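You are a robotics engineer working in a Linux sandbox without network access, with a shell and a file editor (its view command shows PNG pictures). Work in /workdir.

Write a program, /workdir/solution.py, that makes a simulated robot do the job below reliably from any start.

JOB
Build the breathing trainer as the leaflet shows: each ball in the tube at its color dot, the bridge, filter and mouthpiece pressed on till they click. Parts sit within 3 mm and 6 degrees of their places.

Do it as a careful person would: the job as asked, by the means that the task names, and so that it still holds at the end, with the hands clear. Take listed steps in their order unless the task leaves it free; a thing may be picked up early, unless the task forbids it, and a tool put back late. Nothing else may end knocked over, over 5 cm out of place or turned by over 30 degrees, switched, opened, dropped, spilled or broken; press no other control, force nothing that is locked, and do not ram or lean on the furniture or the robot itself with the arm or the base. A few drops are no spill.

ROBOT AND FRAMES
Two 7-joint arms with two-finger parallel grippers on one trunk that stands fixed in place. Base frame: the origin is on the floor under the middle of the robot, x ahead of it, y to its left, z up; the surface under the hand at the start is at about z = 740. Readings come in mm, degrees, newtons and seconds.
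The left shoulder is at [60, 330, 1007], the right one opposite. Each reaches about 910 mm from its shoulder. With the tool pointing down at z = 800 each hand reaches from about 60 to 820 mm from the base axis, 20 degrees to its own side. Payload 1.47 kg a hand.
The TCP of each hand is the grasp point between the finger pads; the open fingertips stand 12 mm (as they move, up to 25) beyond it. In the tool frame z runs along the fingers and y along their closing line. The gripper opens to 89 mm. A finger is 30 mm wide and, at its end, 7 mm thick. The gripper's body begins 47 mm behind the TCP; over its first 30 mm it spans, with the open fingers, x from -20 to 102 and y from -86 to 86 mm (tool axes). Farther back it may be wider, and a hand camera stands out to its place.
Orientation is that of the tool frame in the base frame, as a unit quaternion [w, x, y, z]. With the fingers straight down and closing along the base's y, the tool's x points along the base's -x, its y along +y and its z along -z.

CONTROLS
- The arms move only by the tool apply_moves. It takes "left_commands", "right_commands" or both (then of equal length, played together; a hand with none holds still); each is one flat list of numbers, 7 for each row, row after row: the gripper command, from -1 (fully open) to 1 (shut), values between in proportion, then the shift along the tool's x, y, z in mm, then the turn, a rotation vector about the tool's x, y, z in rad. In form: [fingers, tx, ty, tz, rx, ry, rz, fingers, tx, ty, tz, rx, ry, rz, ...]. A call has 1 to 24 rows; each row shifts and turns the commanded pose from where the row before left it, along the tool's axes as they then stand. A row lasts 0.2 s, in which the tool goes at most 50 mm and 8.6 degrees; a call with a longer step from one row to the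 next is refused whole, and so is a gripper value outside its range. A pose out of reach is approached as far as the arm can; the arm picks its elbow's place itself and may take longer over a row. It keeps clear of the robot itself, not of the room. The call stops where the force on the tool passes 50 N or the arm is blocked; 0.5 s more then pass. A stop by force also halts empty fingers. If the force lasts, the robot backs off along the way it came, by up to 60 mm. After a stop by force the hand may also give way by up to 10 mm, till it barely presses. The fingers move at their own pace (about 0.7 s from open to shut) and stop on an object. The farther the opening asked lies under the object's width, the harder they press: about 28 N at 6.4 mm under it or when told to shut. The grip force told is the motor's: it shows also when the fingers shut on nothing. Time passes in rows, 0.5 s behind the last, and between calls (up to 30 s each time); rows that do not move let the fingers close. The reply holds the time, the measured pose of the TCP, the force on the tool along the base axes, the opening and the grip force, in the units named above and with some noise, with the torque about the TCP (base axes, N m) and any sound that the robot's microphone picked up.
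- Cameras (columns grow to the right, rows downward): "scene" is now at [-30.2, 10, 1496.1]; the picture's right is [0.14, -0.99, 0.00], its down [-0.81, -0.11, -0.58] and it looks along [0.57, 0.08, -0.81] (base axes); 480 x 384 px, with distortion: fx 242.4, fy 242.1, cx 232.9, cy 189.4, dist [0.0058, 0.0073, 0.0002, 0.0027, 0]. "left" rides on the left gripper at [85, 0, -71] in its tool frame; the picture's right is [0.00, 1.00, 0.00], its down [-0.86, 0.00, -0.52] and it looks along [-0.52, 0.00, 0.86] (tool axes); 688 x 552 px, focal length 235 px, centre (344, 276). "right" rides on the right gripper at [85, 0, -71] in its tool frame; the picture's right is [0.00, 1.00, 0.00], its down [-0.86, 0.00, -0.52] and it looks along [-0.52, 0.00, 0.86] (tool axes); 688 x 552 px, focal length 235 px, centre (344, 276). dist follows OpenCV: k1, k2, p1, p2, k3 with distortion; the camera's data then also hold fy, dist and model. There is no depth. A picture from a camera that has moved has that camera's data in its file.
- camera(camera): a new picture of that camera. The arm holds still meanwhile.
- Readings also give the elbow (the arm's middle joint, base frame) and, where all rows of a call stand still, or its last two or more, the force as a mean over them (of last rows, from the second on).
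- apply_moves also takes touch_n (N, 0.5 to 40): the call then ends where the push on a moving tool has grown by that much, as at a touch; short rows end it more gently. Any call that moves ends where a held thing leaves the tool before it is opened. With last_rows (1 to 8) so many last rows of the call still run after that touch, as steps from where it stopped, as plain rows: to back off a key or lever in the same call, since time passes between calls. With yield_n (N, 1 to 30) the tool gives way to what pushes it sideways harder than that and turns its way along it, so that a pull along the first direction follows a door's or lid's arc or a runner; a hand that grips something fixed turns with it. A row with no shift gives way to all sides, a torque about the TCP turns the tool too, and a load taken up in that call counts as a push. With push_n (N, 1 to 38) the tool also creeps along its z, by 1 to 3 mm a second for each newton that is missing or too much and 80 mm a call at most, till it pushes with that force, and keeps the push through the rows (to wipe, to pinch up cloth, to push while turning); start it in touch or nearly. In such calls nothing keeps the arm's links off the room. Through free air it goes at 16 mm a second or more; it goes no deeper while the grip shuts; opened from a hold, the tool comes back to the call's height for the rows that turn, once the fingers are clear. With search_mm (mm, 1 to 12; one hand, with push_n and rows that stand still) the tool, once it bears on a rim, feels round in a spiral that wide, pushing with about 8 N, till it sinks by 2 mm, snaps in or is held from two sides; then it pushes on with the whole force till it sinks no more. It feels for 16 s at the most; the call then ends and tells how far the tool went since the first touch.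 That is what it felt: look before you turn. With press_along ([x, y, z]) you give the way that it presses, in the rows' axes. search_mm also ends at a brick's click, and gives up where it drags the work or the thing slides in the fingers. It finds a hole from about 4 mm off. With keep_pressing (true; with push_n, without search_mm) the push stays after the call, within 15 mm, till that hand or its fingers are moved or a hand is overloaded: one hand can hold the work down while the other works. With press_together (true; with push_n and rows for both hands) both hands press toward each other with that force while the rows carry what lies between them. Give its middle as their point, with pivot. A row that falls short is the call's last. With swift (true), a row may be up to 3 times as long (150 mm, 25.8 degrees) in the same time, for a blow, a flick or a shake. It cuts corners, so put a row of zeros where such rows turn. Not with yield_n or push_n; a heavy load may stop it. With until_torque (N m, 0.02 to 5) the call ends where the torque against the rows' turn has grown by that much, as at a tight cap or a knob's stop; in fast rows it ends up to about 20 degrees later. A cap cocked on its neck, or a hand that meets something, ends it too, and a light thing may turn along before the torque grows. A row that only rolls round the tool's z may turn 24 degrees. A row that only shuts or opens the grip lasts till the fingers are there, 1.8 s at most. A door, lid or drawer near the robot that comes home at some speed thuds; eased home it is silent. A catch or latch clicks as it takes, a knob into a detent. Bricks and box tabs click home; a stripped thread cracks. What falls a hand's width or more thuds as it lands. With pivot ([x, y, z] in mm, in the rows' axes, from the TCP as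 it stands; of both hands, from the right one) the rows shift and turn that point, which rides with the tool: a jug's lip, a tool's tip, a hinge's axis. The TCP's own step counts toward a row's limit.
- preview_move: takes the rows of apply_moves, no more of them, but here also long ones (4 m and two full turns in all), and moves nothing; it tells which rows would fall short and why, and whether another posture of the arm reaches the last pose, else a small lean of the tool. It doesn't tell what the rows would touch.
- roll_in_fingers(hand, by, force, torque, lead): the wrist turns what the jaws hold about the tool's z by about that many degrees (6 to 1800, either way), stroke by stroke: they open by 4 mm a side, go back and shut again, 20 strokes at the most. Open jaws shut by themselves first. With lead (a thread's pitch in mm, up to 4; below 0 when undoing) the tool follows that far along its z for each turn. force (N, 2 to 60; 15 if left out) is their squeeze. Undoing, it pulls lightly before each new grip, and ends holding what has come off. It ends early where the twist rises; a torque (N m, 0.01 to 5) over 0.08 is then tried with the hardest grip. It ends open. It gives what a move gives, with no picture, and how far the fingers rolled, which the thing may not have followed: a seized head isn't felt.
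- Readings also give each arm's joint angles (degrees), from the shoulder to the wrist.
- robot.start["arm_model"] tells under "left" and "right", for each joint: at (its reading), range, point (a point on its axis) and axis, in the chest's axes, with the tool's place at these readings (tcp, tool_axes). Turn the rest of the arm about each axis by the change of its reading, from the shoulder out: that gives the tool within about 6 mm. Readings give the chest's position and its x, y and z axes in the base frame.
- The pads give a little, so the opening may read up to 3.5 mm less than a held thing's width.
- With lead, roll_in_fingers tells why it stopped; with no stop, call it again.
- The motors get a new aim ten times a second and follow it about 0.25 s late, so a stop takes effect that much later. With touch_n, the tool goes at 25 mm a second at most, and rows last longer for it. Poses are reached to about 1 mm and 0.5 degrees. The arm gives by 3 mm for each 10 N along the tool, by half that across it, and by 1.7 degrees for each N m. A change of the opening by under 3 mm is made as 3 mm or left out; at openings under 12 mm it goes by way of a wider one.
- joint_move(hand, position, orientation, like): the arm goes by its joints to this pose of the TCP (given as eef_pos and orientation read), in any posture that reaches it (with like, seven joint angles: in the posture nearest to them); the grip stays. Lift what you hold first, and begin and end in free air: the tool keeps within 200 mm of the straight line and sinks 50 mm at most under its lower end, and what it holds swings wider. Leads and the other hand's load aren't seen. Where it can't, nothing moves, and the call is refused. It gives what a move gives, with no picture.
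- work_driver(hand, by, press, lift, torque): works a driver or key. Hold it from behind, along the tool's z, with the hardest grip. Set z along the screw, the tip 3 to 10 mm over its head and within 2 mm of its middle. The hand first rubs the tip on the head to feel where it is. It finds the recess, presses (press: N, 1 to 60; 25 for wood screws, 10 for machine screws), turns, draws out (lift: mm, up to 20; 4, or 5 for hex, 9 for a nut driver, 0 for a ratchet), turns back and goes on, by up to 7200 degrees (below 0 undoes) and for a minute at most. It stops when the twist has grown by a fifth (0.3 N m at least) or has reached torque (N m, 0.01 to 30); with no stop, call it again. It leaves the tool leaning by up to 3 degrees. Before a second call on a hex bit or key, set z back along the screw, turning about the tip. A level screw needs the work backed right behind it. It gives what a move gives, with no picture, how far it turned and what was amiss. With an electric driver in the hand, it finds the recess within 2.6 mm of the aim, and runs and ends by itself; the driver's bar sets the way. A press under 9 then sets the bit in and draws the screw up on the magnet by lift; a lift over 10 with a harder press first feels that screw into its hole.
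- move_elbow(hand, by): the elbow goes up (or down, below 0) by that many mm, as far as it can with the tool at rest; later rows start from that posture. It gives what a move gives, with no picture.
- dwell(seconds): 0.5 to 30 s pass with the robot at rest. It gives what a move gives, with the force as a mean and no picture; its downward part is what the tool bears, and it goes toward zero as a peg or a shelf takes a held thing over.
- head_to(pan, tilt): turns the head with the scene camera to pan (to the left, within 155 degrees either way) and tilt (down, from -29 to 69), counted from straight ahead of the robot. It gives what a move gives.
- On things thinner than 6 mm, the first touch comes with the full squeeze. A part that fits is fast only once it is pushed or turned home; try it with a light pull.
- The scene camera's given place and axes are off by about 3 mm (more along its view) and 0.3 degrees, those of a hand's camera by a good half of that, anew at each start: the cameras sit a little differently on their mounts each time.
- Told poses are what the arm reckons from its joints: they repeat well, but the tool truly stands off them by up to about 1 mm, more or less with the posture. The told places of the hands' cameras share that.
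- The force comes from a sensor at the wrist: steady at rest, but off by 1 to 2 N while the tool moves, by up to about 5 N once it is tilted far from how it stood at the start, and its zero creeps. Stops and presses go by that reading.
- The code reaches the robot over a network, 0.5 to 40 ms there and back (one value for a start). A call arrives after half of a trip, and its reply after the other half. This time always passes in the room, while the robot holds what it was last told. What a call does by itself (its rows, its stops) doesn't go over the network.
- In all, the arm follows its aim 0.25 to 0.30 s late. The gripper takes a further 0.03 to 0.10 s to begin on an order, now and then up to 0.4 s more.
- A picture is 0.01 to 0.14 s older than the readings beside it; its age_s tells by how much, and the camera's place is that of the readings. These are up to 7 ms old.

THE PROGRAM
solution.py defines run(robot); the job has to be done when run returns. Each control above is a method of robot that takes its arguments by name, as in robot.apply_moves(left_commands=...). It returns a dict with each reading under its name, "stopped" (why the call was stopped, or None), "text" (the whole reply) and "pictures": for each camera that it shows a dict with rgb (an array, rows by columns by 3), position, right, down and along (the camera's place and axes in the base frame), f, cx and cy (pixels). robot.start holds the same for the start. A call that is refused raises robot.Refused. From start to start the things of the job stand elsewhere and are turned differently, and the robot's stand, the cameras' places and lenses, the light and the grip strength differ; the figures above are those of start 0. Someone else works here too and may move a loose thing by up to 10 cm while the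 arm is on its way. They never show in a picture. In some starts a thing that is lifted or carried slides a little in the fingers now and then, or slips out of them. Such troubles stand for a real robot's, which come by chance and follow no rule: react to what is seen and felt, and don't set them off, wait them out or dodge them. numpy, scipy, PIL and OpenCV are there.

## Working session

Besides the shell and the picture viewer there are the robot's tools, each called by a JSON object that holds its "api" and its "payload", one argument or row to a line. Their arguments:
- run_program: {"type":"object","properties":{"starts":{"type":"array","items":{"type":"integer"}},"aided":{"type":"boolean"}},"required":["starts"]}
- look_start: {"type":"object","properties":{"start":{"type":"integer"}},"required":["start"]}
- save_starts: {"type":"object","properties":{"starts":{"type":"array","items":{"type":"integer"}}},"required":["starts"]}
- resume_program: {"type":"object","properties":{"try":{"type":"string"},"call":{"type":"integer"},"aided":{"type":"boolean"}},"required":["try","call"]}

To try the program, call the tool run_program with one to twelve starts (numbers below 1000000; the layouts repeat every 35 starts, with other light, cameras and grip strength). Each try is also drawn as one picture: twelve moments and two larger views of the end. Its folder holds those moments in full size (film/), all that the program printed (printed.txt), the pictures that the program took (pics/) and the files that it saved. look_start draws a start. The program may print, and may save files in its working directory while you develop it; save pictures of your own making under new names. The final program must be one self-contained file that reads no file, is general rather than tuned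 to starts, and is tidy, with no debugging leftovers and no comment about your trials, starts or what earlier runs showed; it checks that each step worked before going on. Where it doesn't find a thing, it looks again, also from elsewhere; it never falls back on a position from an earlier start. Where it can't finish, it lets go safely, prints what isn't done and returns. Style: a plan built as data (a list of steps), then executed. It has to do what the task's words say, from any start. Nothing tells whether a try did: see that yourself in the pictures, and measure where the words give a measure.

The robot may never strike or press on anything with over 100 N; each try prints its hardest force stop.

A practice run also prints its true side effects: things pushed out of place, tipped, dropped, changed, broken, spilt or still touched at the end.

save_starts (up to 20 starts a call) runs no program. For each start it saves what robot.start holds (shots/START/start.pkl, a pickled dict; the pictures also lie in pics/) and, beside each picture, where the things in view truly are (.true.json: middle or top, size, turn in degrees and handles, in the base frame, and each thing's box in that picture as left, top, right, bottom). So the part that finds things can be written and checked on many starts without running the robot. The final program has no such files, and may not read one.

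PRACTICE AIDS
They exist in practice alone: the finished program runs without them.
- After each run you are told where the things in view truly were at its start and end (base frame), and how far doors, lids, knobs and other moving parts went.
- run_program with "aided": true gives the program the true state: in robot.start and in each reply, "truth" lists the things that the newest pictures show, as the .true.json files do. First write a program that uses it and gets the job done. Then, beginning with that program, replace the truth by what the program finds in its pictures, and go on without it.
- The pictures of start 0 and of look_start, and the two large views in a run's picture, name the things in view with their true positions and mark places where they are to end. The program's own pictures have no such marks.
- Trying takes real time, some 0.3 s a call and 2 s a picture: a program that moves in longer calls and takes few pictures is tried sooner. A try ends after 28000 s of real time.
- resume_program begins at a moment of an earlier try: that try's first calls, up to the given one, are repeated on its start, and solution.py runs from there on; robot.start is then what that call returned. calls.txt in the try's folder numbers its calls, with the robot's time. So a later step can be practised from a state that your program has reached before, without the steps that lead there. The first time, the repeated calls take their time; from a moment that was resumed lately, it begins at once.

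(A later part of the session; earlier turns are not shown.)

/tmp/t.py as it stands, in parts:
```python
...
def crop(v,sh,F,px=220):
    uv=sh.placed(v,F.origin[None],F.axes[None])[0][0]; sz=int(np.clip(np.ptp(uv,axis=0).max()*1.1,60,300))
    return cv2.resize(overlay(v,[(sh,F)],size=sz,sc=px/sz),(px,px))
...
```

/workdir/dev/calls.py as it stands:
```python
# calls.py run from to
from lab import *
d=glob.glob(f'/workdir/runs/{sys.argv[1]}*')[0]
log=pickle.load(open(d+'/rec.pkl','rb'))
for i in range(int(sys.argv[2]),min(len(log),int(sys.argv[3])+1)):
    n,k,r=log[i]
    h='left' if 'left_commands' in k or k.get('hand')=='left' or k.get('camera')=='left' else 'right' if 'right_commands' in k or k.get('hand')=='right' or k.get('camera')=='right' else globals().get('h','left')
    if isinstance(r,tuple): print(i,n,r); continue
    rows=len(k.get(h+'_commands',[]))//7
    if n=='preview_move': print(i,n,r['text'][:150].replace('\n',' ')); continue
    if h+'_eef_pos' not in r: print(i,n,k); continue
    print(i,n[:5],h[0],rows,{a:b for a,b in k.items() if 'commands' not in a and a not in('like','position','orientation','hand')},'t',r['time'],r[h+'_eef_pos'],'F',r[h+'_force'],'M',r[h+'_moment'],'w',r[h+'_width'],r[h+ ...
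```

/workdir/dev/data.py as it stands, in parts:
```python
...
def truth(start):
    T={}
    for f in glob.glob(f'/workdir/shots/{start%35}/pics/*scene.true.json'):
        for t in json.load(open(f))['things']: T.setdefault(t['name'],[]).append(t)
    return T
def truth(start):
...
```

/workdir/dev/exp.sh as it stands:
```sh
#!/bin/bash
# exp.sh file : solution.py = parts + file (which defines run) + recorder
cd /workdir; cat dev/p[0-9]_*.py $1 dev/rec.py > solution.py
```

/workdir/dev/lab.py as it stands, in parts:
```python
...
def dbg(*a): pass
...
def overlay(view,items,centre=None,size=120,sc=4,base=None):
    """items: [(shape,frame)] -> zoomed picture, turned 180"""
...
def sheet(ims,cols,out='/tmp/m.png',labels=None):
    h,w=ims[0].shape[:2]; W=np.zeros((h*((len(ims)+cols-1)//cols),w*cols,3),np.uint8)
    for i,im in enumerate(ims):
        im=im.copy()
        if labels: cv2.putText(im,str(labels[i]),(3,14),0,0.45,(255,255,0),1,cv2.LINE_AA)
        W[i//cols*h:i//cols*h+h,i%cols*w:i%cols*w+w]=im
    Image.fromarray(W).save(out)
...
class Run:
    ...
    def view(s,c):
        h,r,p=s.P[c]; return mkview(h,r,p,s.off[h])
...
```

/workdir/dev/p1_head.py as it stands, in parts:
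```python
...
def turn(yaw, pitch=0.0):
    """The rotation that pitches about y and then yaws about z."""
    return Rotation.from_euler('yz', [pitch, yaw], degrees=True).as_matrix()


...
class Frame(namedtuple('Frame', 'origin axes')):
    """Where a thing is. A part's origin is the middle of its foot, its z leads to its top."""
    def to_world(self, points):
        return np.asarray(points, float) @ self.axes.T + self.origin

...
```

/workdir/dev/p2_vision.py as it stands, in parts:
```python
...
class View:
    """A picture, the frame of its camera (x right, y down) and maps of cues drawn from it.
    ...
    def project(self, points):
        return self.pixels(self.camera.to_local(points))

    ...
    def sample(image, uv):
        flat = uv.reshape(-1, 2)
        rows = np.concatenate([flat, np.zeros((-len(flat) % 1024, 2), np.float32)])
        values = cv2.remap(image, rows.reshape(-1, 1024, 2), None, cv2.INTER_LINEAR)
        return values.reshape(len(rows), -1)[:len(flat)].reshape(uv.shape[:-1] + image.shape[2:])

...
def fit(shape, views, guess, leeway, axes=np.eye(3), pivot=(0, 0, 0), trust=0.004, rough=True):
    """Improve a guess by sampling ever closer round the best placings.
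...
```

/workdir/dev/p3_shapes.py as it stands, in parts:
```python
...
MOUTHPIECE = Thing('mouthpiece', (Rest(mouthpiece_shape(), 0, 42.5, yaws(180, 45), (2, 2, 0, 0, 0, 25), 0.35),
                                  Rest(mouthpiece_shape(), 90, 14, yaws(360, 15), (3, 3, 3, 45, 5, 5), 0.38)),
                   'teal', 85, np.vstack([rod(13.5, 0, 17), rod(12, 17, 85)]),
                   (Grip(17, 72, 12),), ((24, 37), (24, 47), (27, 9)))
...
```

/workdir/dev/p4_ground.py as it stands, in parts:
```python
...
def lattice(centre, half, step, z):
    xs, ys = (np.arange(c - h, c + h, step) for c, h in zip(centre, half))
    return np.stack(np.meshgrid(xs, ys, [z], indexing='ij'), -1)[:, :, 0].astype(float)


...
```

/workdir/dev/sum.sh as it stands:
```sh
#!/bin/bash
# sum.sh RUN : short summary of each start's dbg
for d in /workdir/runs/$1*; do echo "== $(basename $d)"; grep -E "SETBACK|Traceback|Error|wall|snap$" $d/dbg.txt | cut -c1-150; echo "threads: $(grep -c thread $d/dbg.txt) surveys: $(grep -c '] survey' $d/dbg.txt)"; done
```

```bash
cd /workdir; dev/sum.sh 016 | grep -v "does not go\|fell short"; awk '/grasp mouthp/{f=1} f' runs/016_start109/dbg.txt | grep -v -E "travel|push|found" | cut -c1-170; echo; awk '/grasp mouthp/{f=1} f' runs/016_start106/dbg.txt | grep -v -E "travel|push|found" | cut -c1-170
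```

```text
== 016_start106
[217] push 5.57 [-5.2  2.1 21.9] heard: snap
[255] push 5.17 [-1.8 -3.5 17.3] heard: snap
[325] push 2.6 [-1.1 -1.1 17.6] heard: snap
[335] wall 515.81 cpu 38.12
threads: 6 surveys: 1
== 016_start109
[229] push 4.44 [-4.7  3.5 17.5] heard: snap
[268] push 5.1 [-2.3 -3.7 20.4] heard: snap
[301] SETBACK the mouthpiece has slipped out
[337] SETBACK the right arm stopped: stopped in row 13 (right hand): the held thing left the tool; the commanded pose is now the measured one
[415] push 3.98 [-0.5 -0.9 13.6] heard: snap
[425] wall 634.02 cpu 53.07
threads: 6 surveys: 3
== 016_start129
[247] push 3.78 [-3.9  5.4 31.3] heard: snap
[287] push 5.12 [-4.  -3.9 27.7] heard: snap
[300] SETBACK the mouthpiece is not where it was
[1120] wall 1903.88 cpu 70.77
threads: 80 surveys: 6
== 016_start134
[353] wall 482.47 cpu 43.13
threads: 2 surveys: 6
[277] grasp mouthpiece right cost 5.67 [428.05 -97.04 780.07] -57.94 -45 40 [-7.22  0.   17.13] refused 0
[281] hover mouthpiece [ 408.37 -103.98  773.36] -253.87 93.97 shift 23.05 score 0.5
[282] grasp mouthpiece right cost 0.77 [ 409.26 -105.21  790.96] -54.23 -45 40 [-7.22  0.   17.13] refused 0
[286] hover mouthpiece [ 406.83 -109.93  762.42] -234.44 91.08 shift 12.55 score 0.68
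[287] grasp mouthpiece right cost 0.75 [ 407.73 -111.15  779.75] -53.83 -45 40 [-7.22  0.   17.13] refused 0
[291] hover mouthpiece [ 406.9  -109.87  763.26] -235.52 93.18 shift 0.84 score 0.71
[292] grasp mouthpiece right cost 0.75 [ 407.8  -111.09  780.79] -53.59 -45 40 [-7.22  0.   17.13] refused 0
[296] closed 23.6 [-0.5   0.69 -1.09] [0.7 0.4 0.4]
[298] spot True [389.74 -44.28 791.5 ] -30.0 48.18 0.95
[301] SETBACK the mouthpiece has slipped out
[322] base [406.66 119.06 749.  ] -0.09 0.61
[322] survey [('mouthpiece', [432.0, -73.0, 767.0], 83)]
[323] grasp mouthpiece right cost 0.79 [432.03 -73.44 783.9 ] -35.55 -35 40 [-5.41  0.   18.2 ] refused 0
[329] hover mouthpiece [431.33 -73.46 767.99] -32.36 84.76 shift 1.46 score 0.67
[330] grasp mouthpiece right cost 0.53 [431.76 -73.77 785.5 ] -35.25 -35 40 [-5.41  0.   18.2 ] refused 0
[334] closed 23.2 [-0.06  0.07  0.4 ] [-0.4  0.4  1.4]
[336] spot True [284.4  115.43 791.5 ] -240.0 49.76 3.93
[337] SETBACK the right arm stopped: stopped in row 13 (right hand): the held thing left the tool; the commanded pose is now the measured one
[358] base [406.9  119.03 749.  ] -0.11 0.6
[358] survey [('mouthpiece', [437.0, -56.0, 763.0], 92)]
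[359] grasp mouthpiece right cost 7.08 [436.29 -57.54 780.16] -97.84 -45 40 [-7.22  0.   17.13] refused 0
[365] hover mouthpiece [436.99 -56.61 762.79] -96.85 91.53 shift 0.76 score 0.71
[366] grasp mouthpiece right cost 10.43 [436.77 -58.11 780.16] -98.25 -45 40 [-7.22  0.   17.13] refused 0
[370] closed 23.6 [0.33 0.01 0.44] [0.4 0.4 0.7]
[372] spot True [287.77 115.25 791.5 ] -240.0 46.53 3.79
[376] in hand mouthpiece foot off [2.87 0.01 0.07] turn [-0.17 -0.09 -0.55] score 0.38 0.41 w 23.6
[380] down True [ 0.11 -0.73 -0.82] [ 0.6 -0.3  0.5]
[384] grasp mouthpiece right cost 2.37 [287.77 115.25 834.  ] -193.09 0 33 [ 0.  0. 13.] refused 0
[388] hover mouthpiece [289.39 113.61 791.5 ] 83.8 0.0 shift 2.31 score 0.5
[389] grasp mouthpiece right cost 1.84 [289.39 113.61 834.  ] -186.2 0 33 [ 0.  0. 13.] refused 0
[393] closed 16.8 [-0.49  0.09 -0.3 ] [-0.1  0.4  0.9]
[398] in hand mouthpiece foot off [-0.36  0.25  0.09] turn [0.13 0.39 0.31] score 0.6 0.61 w 16.8
[398] host [0.07 0.69 0.  ] 0.66
[402] in hand mouthpiece foot off [ 0.04 -0.17  0.09] turn [-0.13 -0.09 -0.33] score 0.6 0.61 w 16.8
[402] host [ 0.35 -0.34  0.  ] 0.64
[406] thread [0. 0. 0.] short 7.58 off [0.06 0.24] F [ 0.2  0.4 -0.6] 
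[423] seated mouthpiece on the filter [-0.6   1.41  0.  ] 1.24 0.49
[425] wall 634.02 cpu 53.07

[264] grasp mouthpiece right cost 3.58 [498.52 -51.28 781.14] -131.31 25 40 [ 1.99  0.   18.84] refused 0
[268] hover mouthpiece [477.99 -36.16 765.51] -142.34 85.28 shift 25.56 score 0.52
[269] grasp mouthpiece right cost 2.28 [478.49 -35.7  782.98] -137.07 25 40 [ 1.99  0.   18.84] refused 0
[273] hover mouthpiece [477.77 -35.82 763.9 ] -140.11 86.2 shift 1.66 score 0.54
[274] grasp mouthpiece right cost 2.21 [478.25 -35.35 781.45] -135.9 25 40 [ 1.99  0.   18.84] refused 0
[278] closed 24.8 [-0.15  0.35  1.15] [-0.1  0.2  0. ]
[280] spot True [408.53 -24.36 791.5 ] -60.0 -61.2 1.64
[283] in hand mouthpiece foot off [ 1.78 -0.39 -0.01] turn [-0.24  3.    0.75] score 0.62 0.61 w 24.8
[287] down True [ 0.03 -0.28 -1.4 ] [-0.5 -0.2  0.4]
[291] grasp mouthpiece right cost 0.83 [408.53 -24.36 834.  ] -17.26 0 33 [ 0.  0. 13.] refused 0
[295] hover mouthpiece [408.15 -24.19 791.5 ] -89.88 0.0 shift 0.41 score 0.46
[296] grasp mouthpiece right cost 0.73 [408.15 -24.19 834.  ] 0.12 0 33 [ 0.  0. 13.] refused 0
[300] closed 16.8 [ 0.85 -0.11 -0.7 ] [ 0.2 -0.2  0. ]
[305] in hand mouthpiece foot off [-0.67  0.1   0.17] turn [ 0.04  0.99 -0.24] score 0.57 0.6 w 16.8
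[305] host [-0.31  0.92  0.  ] 0.66
[309] in hand mouthpiece foot off [ 0.07 -0.24  0.13] turn [-0.16 -0.14  0.05] score 0.6 0.62 w 16.8
[309] host [ 0.3  -0.05  0.  ] 0.63
[313] thread [0. 0. 0.] short 9.1 off [-0.04 -0.03] F [-0.1 -0.4 -0.4] 
[333] seated mouthpiece on the filter [-0.54  2.39  0.  ] 1.68 0.43
[335] wall 515.81 cpu 38.12
```

```bash
cd /workdir && awk '/grasp bridge/{f=1} f' runs/016_start129/dbg.txt | grep -v -E "travel|found" | head -90 | cut -c1-130 | awk '!/push/ || NR%3==0'
```

```text
[216] grasp bridge left cost 0.87 [355.    -9.49 778.54] 89.5 0 48 [ 0.    0.   14.54] refused 0
[222] hover bridge [354.82 -10.2  759.5 ] 0.8 0.0 shift 0.73 score 0.66
[223] grasp bridge left cost 0.57 [354.82 -10.2  778.54] 90.8 0 48 [ 0.    0.   14.54] refused 0
[227] closed 32.0 [-0.22  0.7   0.36] [0.  0.1 0.2]
[232] in hand bridge foot off [ 2.95 -0.    0.03] turn [-0.  -0.2  0. ] score 0.56 0.55 w 32.0
[232] base [458.93 -30.73 749.  ] 0.1 0.74
[236] thread [0. 0. 0.] short 4.68 off [0.26 1.05] F [0.  1.4 0.8] 
[238] push -0.87 [-0.4  2.7  2.9] 
[241] push 5.38 [-1.5  4.4 11.6] 
[244] push 4.98 [-2.3  4.6 21.7] 
[247] push 3.78 [-3.9  5.4 31.3] heard: snap
[255] seated bridge on the tubes [-1.03  1.45  0.  ] 0.42 0.52
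[256] grasp filter right cost 1.42 [ 450.44 -169.43  779.81] 0.0 22 62 [ 0.    0.   11.66] refused 0
[262] hover filter [ 454.6  -170.23  768.5 ] 0.0 0.0 shift 0.82 score 0.62
[263] grasp filter right cost 0.75 [ 450.24 -170.23  779.81] 0.0 22 62 [ 0.    0.   11.66] refused 0
[267] closed 45.5 [ 0.06 -0.07  0.09] [-0.2  1.   1.1]
[272] in hand filter foot off [ 0.67 -0.11  0.23] turn [-0.04  0.19  0.  ] score 0.47 0.5 w 45.5
[272] base [458.3  -28.42 749.  ] -0.27 0.72
[276] in hand filter foot off [-0.82 -0.05  0.16] turn [-0.04  0.33 -0.  ] score 0.48 0.49 w 45.5
[276] base [459.16 -28.66 749.  ] -0.09 0.66
[280] thread [0. 0. 0.] short 1.82 off [-0.74  0.46] F [-0.2  0.7  0.5] 
[282] push 6.62 [-2.6 -0.9  9.6] 
[285] push 6.42 [-3.7 -3.6 21.9] 
[295] seated filter on the port [-2.16 -1.32  0.  ] 0.0 0.59
[296] grasp mouthpiece right cost 12.48 [ 605.37 -196.83  781.28] -140.42 25 40 [ 4.94  0.   20.22] refused 0
[300] hover mouthpiece [ 599.06 -192.26  764.67] -135.21 77.89 shift 9.31 score 0.11
[300] SETBACK the mouthpiece is not where it was
[321] base [457.19 -29.86 749.  ] 0.12 0.6
[321] survey [('mouthpiece', [738.0, -305.0, 756.0], 92)]
[322] grasp mouthpiece right cost 67.88 [ 718.05 -339.08  775.37] -119.97 -25 43 [-1.99  0.   18.74] refused 0
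[328] hover mouthpiece [ 741.84 -306.78  753.84] 65.81 92.21 shift 5.07 score 0.65
[329] grasp mouthpiece right cost 37.14 [ 742.71 -305.01  769.62] -116.2 -9 40 [ 0.    0.   16.15] refused 0
[333] closed 23.9 [-1.21 -0.79 -0.72] [0.4 1.  0.6]
[336] spot False [339.49 -34.84 763.  ] -30.0 -11.21 3.59
[340] down True [-0.42 -0.34 -0.24] [0.1 0.1 0.4]
[344] grasp mouthpiece right cost 0.44 [330.4  -29.59 781.01] -30.0 35 40 [ 5.41  0.   18.2 ] refused 0
[348] hover mouthpiece [340.29 -36.41 762.54] -226.08 78.48 shift 1.81 score 0.51
[349] grasp mouthpiece right cost 0.44 [331.31 -31.13 781.45] -30.43 35 40 [ 5.41  0.   18.2 ] refused 0
[353] closed 23.9 [ 0.19 -0.17  0.65] [-0.3  2.   1.1]
[355] spot True [339.49 -14.84 791.5 ] -60.0 -43.48 0.82
[358] in hand mouthpiece foot off [5.35 0.69 0.25] turn [ 0.08 -5.41  0.87] score 0.43 0.48 w 23.9
[362] down True [-0.06  0.5  -1.98] [ 0.  -0.4  0.3]
[366] grasp mouthpiece left cost 1.63 [339.49 -14.84 834.  ] -23.63 0 33 [ 0.  0. 13.] refused 0
[372] hover mouthpiece [338.1  -17.11 791.5 ] -264.63 0.0 shift 2.66 score 0.49
[373] grasp mouthpiece left cost 0.69 [338.1  -17.11 834.  ] 5.37 0 33 [ 0.  0. 13.] refused 0
[377] hover mouthpiece [338.35 -17.29 791.5 ] -261.99 0.0 shift 0.31 score 0.51
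[378] grasp mouthpiece left cost 0.37 [338.35 -17.29 834.  ] 8.01 0 33 [ 0.  0. 13.] refused 0
[382] closed 16.8 [ 0.05  0.49 -0.5 ] [ 0.1 -0.3 -0.2]
[387] in hand mouthpiece foot off [0.41 0.09 0.08] turn [-0.05  0.21 -0.44] score 0.54 0.57 w 16.8
[387] host [ 0.32 -0.45  0.  ] 0.72
[391] in hand mouthpiece foot off [0.06 0.01 0.08] turn [-0.02 -0.09  0.09] score 0.52 0.55 w 16.8
[391] host [0.05 0.32 0.  ] 0.68
[395] thread [0. 0. 0.] short 8.36 off [-0.14  0.2 ] F [-0.1 -0.2 -0.3] 
[396] push 2.11 [-0.9  0.2  2.6] 
[399] push 0.91 [-2.3  0.7  8.3] 
[402] thread [0.  1.5 0. ] short 9.76 off [-0.44  1.1 ] F [-0.2 -0.3  0.2] 
[403] push 3.11 [-0.2  0.1  1.9] 
[406] push 1.81 [-1.7  0.4  7.7] 
[410] thread [-1.3   0.75  0.  ] short 8.36 off [-0.54  1.  ] F [0.5 0.4 0.3] 
[413] push 1.51 [-2.1  0.7  7. ] 
[417] thread [-1.3  -0.75  0.  ] short 12.26 off [-1.24 -1.  ] F [-0.2  0.1  0.5] 
[420] push 4.21 [-1.6  1.8  5.8] 
[424] thread [-0.  -1.5  0. ] short 10.46 off [-0.54 -1.5 ] F [-0.4 -0.2 -0.1] 
```

```bash
cd /workdir
cat > /tmp/a.py <<'E'
from lab import *
R=Run('016_start106'); ims=[];im2=[]
for c in (295,309,333):
    v=R.view(c); f=[Frame(*x[5]) for x in R.fits if x[0]==c and x[1]=='mouthpiece'][0]
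    ims.append(overlay(v,[(MOUTHPIECE.shape,f)],centre=v.project(f.to_world((0,0,74))),size=76,sc=5))
    g=f.to_world(lattice((0,0),(19,19),0.1,85.2))
    im2.append(np.ascontiguousarray(View.sample(v.rgb,v.project(g)).clip(0,255).astype(np.uint8)[::-1,::-1]))
    print(c,f.yaw,[ (a,round(fit(MOUTHPIECE.shape,[v],Frame(f.origin,f.axes@turn(a)),(1,1,0,0,0,0)).score,3)) for a in (-15,-10,-5,0,5,10,15)])
sheet(ims+im2,3)
for s in range(35):
    T=truth(s); print(s,T['trainer base'][0]['centre'][:2],end='; ')
E
dev/py /tmp/a.py; dev/py dev/calls.py 016_start109 296 301 | cut -c1-200;  dev/py dev/calls.py 016_start109 334 337 | cut -c1-200
```

```text
295 -89.87015038195166 [(-15, 0.407), (-10, 0.428), (-5, 0.446), (0, 0.459), (5, 0.432), (10, 0.41), (15, 0.388)]
309 -180.09396040259372 [(-15, 0.558), (-10, 0.572), (-5, 0.595), (0, 0.601), (5, 0.599), (10, 0.579), (15, 0.564)]
333 1.671241518869536 [(-15, 0.381), (-10, 0.388), (-5, 0.397), (0, 0.435), (5, 0.452), (10, 0.451), (15, 0.427)]
0 [508.0, 20.0]; 1 [408.0, 120.0]; 2 [458.0, -30.0]; 3 [458.0, 20.0]; 4 [408.0, 120.0]; 5 [408.0, 70.0]; 6 [408.0, 20.0]; 7 [408.0, 70.0]; 8 [458.0, -80.0]; 9 [458.0, 120.0]; 10 [458.0, -30.0]; 11 [508.0, 20.0]; 12 [408.0, 20.0]; 13 [508.0, 70.0]; 14 [408.0, 20.0]; 15 [458.0, 70.0]; 16 [408.0, -80.0]; 17 [458.0, -80.0]; 18 [458.0, -30.0]; 19 [408.0, 70.0]; 20 [408.0, -80.0]; 21 [408.0, 20.0]; 22 [408.0, 70.0]; 23 [408.0, 20.0]; 24 [458.0, -30.0]; 25 [408.0, -80.0]; 26 [408.0, -30.0]; 27 [458.0, -30.0]; 28 [408.0, -80.0]; 29 [608.0, 20.0]; 30 [458.0, -30.0]; 31 [408.0, 20.0]; 32 [408.0, 20.0]; 33 [408.0, -80.0]; 34 [408.0, 20.0]; 296 apply r 1 {} t 371.9 [407.3, -110.4, 779.7] F [0.7, 0.4, 0.4] M [-0.07, 0.05, 0.1] w 23.6 27.7  
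297 apply r 2 {} t 372.9 [407.5, -111.4, 798.1] F [0.2, 0.3, 0.3] M [-0.06, 0.0, 0.05] w 23.6 28.2  
298 preview_move every row is in reach
299 apply r 14 {} t 376.7 [374.7, -34.9, 811.6] F [-0.2, -0.3, 0.2] M [0.03, 0.02, 0.02] w 15.6 2.8  
300 dwell r 0 {'seconds': 0.5} t 377.7 [374.6, -34.9, 811.8] F [-0.3, -0.2, 0.5] M [0.03, 0.02, 0.01] w 0.0 21.0  
301 camera {'camera': 'right'}
334 apply r 1 {} t 415.1 [431.7, -73.7, 785.9] F [-0.4, 0.4, 1.4] M [-0.12, -0.1, 0.03] w 23.2 27.9  
335 apply r 2 {} t 416.1 [432.0, -73.6, 804.2] F [0.0, 0.4, 0.6] M [-0.08, -0.04, 0.03] w 23.2 28.3  
336 preview_move every row is in reach
337 apply r 24 {} t 419.4 [384.2, -15.3, 936.4] F [-0.3, 0.1, 0.8] M [-0.03, -0.03, -0.01] w 0.0 21.4 stopped in row 13 (right hand): the held thing left the tool; the commanded pose is now the measur
```

View /tmp/m.png

```text
The path /tmp/m.png does not exist. Please provide a valid path.
```

```bash
cd /workdir && cat dev/py; sed -i 's/^for s in range(35):/for s in ():/' /tmp/a.py; dev/py /tmp/a.py > /dev/null
```

```text
#!/bin/bash
cd /workdir; rm -f /tmp/m.png; PYTHONPATH=/workdir/dev:$PYTHONPATH OMP_NUM_THREADS=1 OPENBLAS_NUM_THREADS=1 exec python "$@"
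```

View /tmp/m.png

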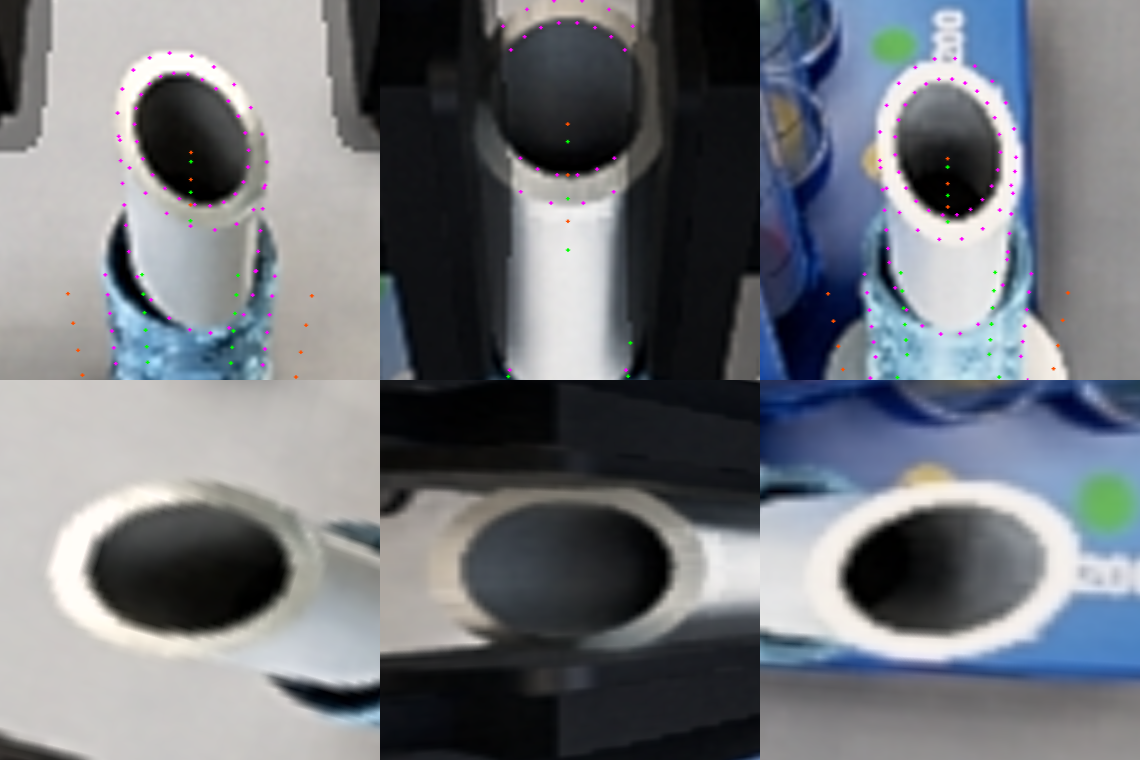

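```bash
cd /workdir && cat > /tmp/a.py <<'E'
from lab import *
for k,a,b in (('016_start106',312,332),('016_start109',412,422)):
    R=Run(k)
    for i in range(a,b):
        n,kw,r=R.log[i]
        if 'right_eef_pos' in r:
            ax=Rotation.from_quat(r['right_orientation'],scalar_first=True).as_matrix(); t=Frame(0,ax)
            print(i,n[:5],r['time'],r['right_eef_pos'],'yaw %.1f'%t.yaw,ax[:2,2]*57,'F',r['right_force'],'M',r['right_moment'],r['right_width'],r['right_gripper_force'],'snap' in r['text'])
E
dev/py /tmp/a.py
```

```text
312 dwell 390.6 [382.8, 172.5, 891.2] yaw -90.0 [ 0.   -0.81] F [0.0, -0.5, -0.1] M [0.08, -0.01, 0.0] 16.8 28.2 False
313 apply 392.4 [382.3, 172.6, 885.3] yaw -90.0 [-0.08 -0.89] F [-0.1, -0.9, -0.5] M [-0.01, 0.04, 0.01] 16.8 28.2 False
314 apply 393.6 [382.3, 172.5, 884.9] yaw -90.0 [-0.08 -0.89] F [-0.2, -0.8, 1.2] M [0.0, 0.03, 0.01] 16.8 28.3 False
315 apply 394.7 [382.3, 172.4, 884.0] yaw -90.0 [-0.08 -0.89] F [-0.2, -0.9, 2.7] M [-0.02, 0.05, 0.02] 16.8 27.7 False
316 apply 395.8 [382.3, 172.6, 883.5] yaw -90.0 [-0.08 -0.89] F [-0.4, -1.5, 4.1] M [-0.06, 0.09, 0.01] 16.8 27.9 False
317 apply 397.0 [382.5, 172.9, 882.8] yaw -90.0 [-0.08 -1.05] F [-0.6, -1.8, 5.6] M [-0.15, 0.11, 0.01] 16.8 27.8 False
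318 apply 398.1 [382.6, 172.6, 882.3] yaw -90.0 [ 0.   -0.81] F [-1.0, -1.4, 7.3] M [-0.07, 0.08, 0.01] 16.8 27.9 False
319 apply 399.2 [382.0, 172.4, 880.1] yaw -90.0 [ 0.08 -0.73] F [-0.1, -0.6, 7.2] M [-0.03, -0.01, 0.02] 16.8 27.7 False
320 apply 400.4 [382.2, 172.6, 880.1] yaw -90.0 [ 0.   -0.81] F [-1.2, -1.9, 10.7] M [-0.13, 0.12, 0.01] 16.8 28.1 False
321 apply 401.5 [382.0, 172.7, 879.6] yaw -90.0 [ 0.16 -0.81] F [-0.9, -2.4, 13.0] M [-0.21, 0.09, 0.01] 16.8 27.9 False
322 apply 402.6 [382.2, 172.7, 879.0] yaw -90.0 [ 0.24 -0.73] F [-1.3, -2.7, 16.3] M [-0.21, 0.1, 0.02] 16.8 27.9 False
323 apply 403.8 [382.3, 173.0, 878.6] yaw -90.0 [ 0.16 -0.64] F [-1.9, -3.1, 18.2] M [-0.24, 0.1, 0.03] 16.8 28.2 False
324 apply 404.9 [382.2, 173.4, 878.1] yaw -90.0 [ 0.4 -0.4] F [-1.2, -2.9, 20.7] M [-0.2, 0.1, 0.04] 16.8 27.8 False
325 apply 406.0 [382.0, 173.5, 873.8] yaw -90.0 [ 0.56 -0.4 ] F [-1.1, -1.6, 17.5] M [-0.14, -0.08, 0.04] 16.8 27.7 True
326 dwell 407.0 [382.0, 173.5, 873.8] yaw -90.0 [ 0.56 -0.4 ] F [-1.0, -1.8, 17.6] M [-0.08, -0.07, 0.03] 16.8 27.9 False
327 apply 408.0 [381.7, 173.0, 874.3] yaw -90.0 [0.64 0.  ] F [1.8, 3.0, 5.5] M [0.25, -0.24, 0.03] 16.8 27.5 False
328 apply 409.3 [381.6, 172.9, 874.1] yaw -90.0 [0.64 0.  ] F [0.1, 0.0, -0.2] M [0.03, 0.01, 0.01] 23.6 0.0 False
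329 apply 410.5 [380.4, 169.7, 899.4] yaw -90.0 [ 0.16 -0.97] F [0.2, -0.4, 0.0] M [0.07, 0.01, 0.02] 23.6 0.1 False
330 apply 411.2 [380.8, 169.3, 928.2] yaw -90.0 [ 0.16 -1.13] F [0.2, -0.2, -0.2] M [0.04, 0.02, 0.03] 23.6 0.1 False
331 apply 412.5 [381.1, 169.8, 929.0] yaw -90.0 [-0.08 -1.05] F [0.1, -0.2, -0.2] M [0.04, 0.0, 0.01] 88.8 0.1 False
412 apply 512.7 [383.2, 170.7, 880.6] yaw -90.2 [-0.08 -0.4 ] F [-1.4, -2.3, 12.2] M [-0.21, 0.09, 0.0] 16.8 27.7 False
413 apply 513.9 [383.0, 170.9, 880.1] yaw -90.2 [ 0.08 -0.4 ] F [-0.8, -2.5, 14.4] M [-0.22, 0.02, 0.0] 16.8 27.9 False
414 apply 515.1 [383.1, 170.8, 879.5] yaw -90.2 [ 0.08 -0.24] F [-1.1, -2.3, 17.1] M [-0.18, 0.0, 0.0] 16.8 27.4 False
415 apply 516.3 [383.1, 170.9, 875.3] yaw -90.2 [ 0.24 -0.08] F [-0.9, -1.0, 14.4] M [-0.19, -0.1, 0.0] 16.8 28.4 True
416 dwell 517.3 [383.1, 170.9, 875.3] yaw -90.2 [ 0.24 -0.08] F [-0.8, -0.9, 14.2] M [-0.18, -0.1, -0.01] 16.8 28.1 False
417 apply 518.3 [383.0, 170.6, 875.4] yaw -90.2 [ 0.32 -0.  ] F [0.9, 2.8, 4.6] M [0.04, -0.23, -0.01] 16.8 28.1 False
418 apply 519.7 [382.8, 170.6, 875.3] yaw -90.2 [ 0.32 -0.  ] F [-0.3, 0.4, 0.6] M [-0.06, -0.04, 0.0] 23.6 0.0 False
419 apply 520.9 [382.6, 168.3, 902.4] yaw -90.2 [-0.08 -0.56] F [-0.3, 0.2, 1.0] M [-0.03, -0.03, -0.01] 23.6 0.1 False
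420 apply 521.7 [382.4, 168.4, 928.9] yaw -90.2 [-0.08 -0.56] F [-0.2, 0.2, 0.7] M [-0.03, -0.03, -0.01] 23.6 0.1 False
421 apply 523.1 [382.3, 168.6, 929.1] yaw -90.2 [-0.16 -0.48] F [-0.2, 0.4, 0.8] M [-0.05, -0.03, 0.0] 88.8 0.1 False
```

```bash
cd /workdir && cat > /tmp/a.py <<'E'
from lab import *
R=Run('016_start109'); print([round(x,4) for x in R.log[299][1]['right_commands']])
E
dev/py /tmp/a.py > /tmp/rows.txt; cat > /tmp/e1.py <<E

def run(robot):
    rows=$(cat /tmp/rows.txt)
    robot.camera(camera='right')
    for i in range(0,len(rows),14):
        r=robot.apply_moves(right_commands=rows[i:i+14])
        dbg(r['time'],r['right_eef_pos'],r['right_force'],r['right_width'],r['stopped'])
        robot.camera(camera='right')
E
dev/exp.sh /tmp/e1.py
```

```text
(no output)
```

{"api": "resume_program", "payload": {
  "try": "runs/016_start109",
  "call": 297
}}

```text
start 109: the program ran to its end; ended at 380 s after 15 calls; force stops 0; side effects: bt mouth is still touched; picture: runs/017_start109/film.png
truly, at the start (base frame, mm): air tube middle [490.0, 251.0, 801.0], turned 17.0 degrees; float ball middle [285.0, -132.0, 760.0], turned -136.0 degrees; air tube middle [420.0, 340.0, 801.0], turned -90.0 degrees; float ball middle [240.0, 289.0, 751.0], turned -154.0 degrees; air tube middle [375.0, 270.0, 801.0], turned -90.0 degrees; float ball middle [241.0, -45.0, 751.0], turned 1.0 degrees; top bridge middle [300.0, 172.0, 759.0], turned 71.0 degrees; air filter middle [374.0, 0.0, 768.0], turned -90.0 degrees; hose mouthpiece middle [427.0, -96.0, 762.0], turned -57.0 degrees; trainer base middle [408.0, 120.0, 809.0], turned -90.0 degrees; trainer kit board middle [390.0, 120.0, 750.0], turned -90.0 degrees; breathing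 trainer leaflet middle [725.0, 76.0, 873.0], turned -77.0 degrees; day cup middle [530.0, -253.0, 755.0], turned -90.0 degrees; day cup middle [460.0, -274.0, 755.0], turned -90.0 degrees; timer battery middle [610.0, -267.0, 769.0], turned -90.0 degrees; battery block middle [610.0, -290.0, 749.0], turned -90.0 degrees
truly, at the end (base frame, mm): air tube middle [427.0, 101.0, 817.0], turned 17.0 degrees; float ball middle [427.0, 135.0, 776.0], turned -92.0 degrees; air tube middle [427.0, 67.0, 817.0], turned -90.0 degrees; float ball middle [427.0, 102.0, 776.0], turned -169.0 degrees; air tube middle [427.0, 135.0, 817.0], turned -75.0 degrees; float ball middle [427.0, 68.0, 776.0], turned 1.0 degrees; top bridge middle [427.0, 118.0, 873.0], turned 90.0 degrees; air filter middle [383.0, 170.0, 785.0], turned -98.0 degrees; hose mouthpiece middle [391.0, -45.0, 812.0], turned -105.0 degrees; trainer base middle [407.0, 118.0, 809.0], turned -90.0 degrees; trainer kit board middle [390.0, 120.0, 750.0], turned -90.0 degrees; day cup middle [460.0, -274.0, 755.0], turned -90.0 degrees; day cup middle [530.0, -253.0, 755.0], turned -90.0 degrees; day cup middle [460.0, -347.0, 755.0], turned -90.0 degrees; timer battery middle [610.0, -267.0, 769.0], turned -90.0 degrees; day cup middle [530.0, -325.0, 755.0], turned -90.0 degrees
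```

```bash
cd /workdir && cat runs/017_start109/dbg.txt; python - <<'E'
from PIL import Image
import glob
F=sorted(glob.glob('/workdir/runs/017_start109/pics/*right.png'))[-8:]
W=Image.new('RGB',(4*340,2*300))
for i,f in enumerate(F): W.paste(Image.open(f).rotate(180).crop((174,90,514,390)),(i%4*340,i//4*300))
W.save('/tmp/m.png')
E
```

```text
[2] 373.9 [405.0, -105.2, 828.5] [0.2, 0.8, 0.5] 23.6 None
[4] 375.0 [399.4, -93.3, 865.9] [-0.2, 0.7, 0.2] 23.6 None
[6] 376.1 [395.0, -80.9, 903.7] [0.0, -0.2, 0.7] 23.6 None
[8] 377.1 [390.5, -71.4, 922.9] [0.1, 0.3, 0.4] 23.6 None
[10] 378.2 [385.7, -59.7, 886.2] [-0.1, 0.3, 0.2] 23.6 None
[12] 379.4 [380.4, -47.0, 848.8] [-0.5, 0.5, 0.2] 23.6 None
[14] 380.4 [375.2, -35.8, 811.3] [-0.7, 0.2, 0.6] 23.6 None
[15] wall 12.17 cpu 0.67
```

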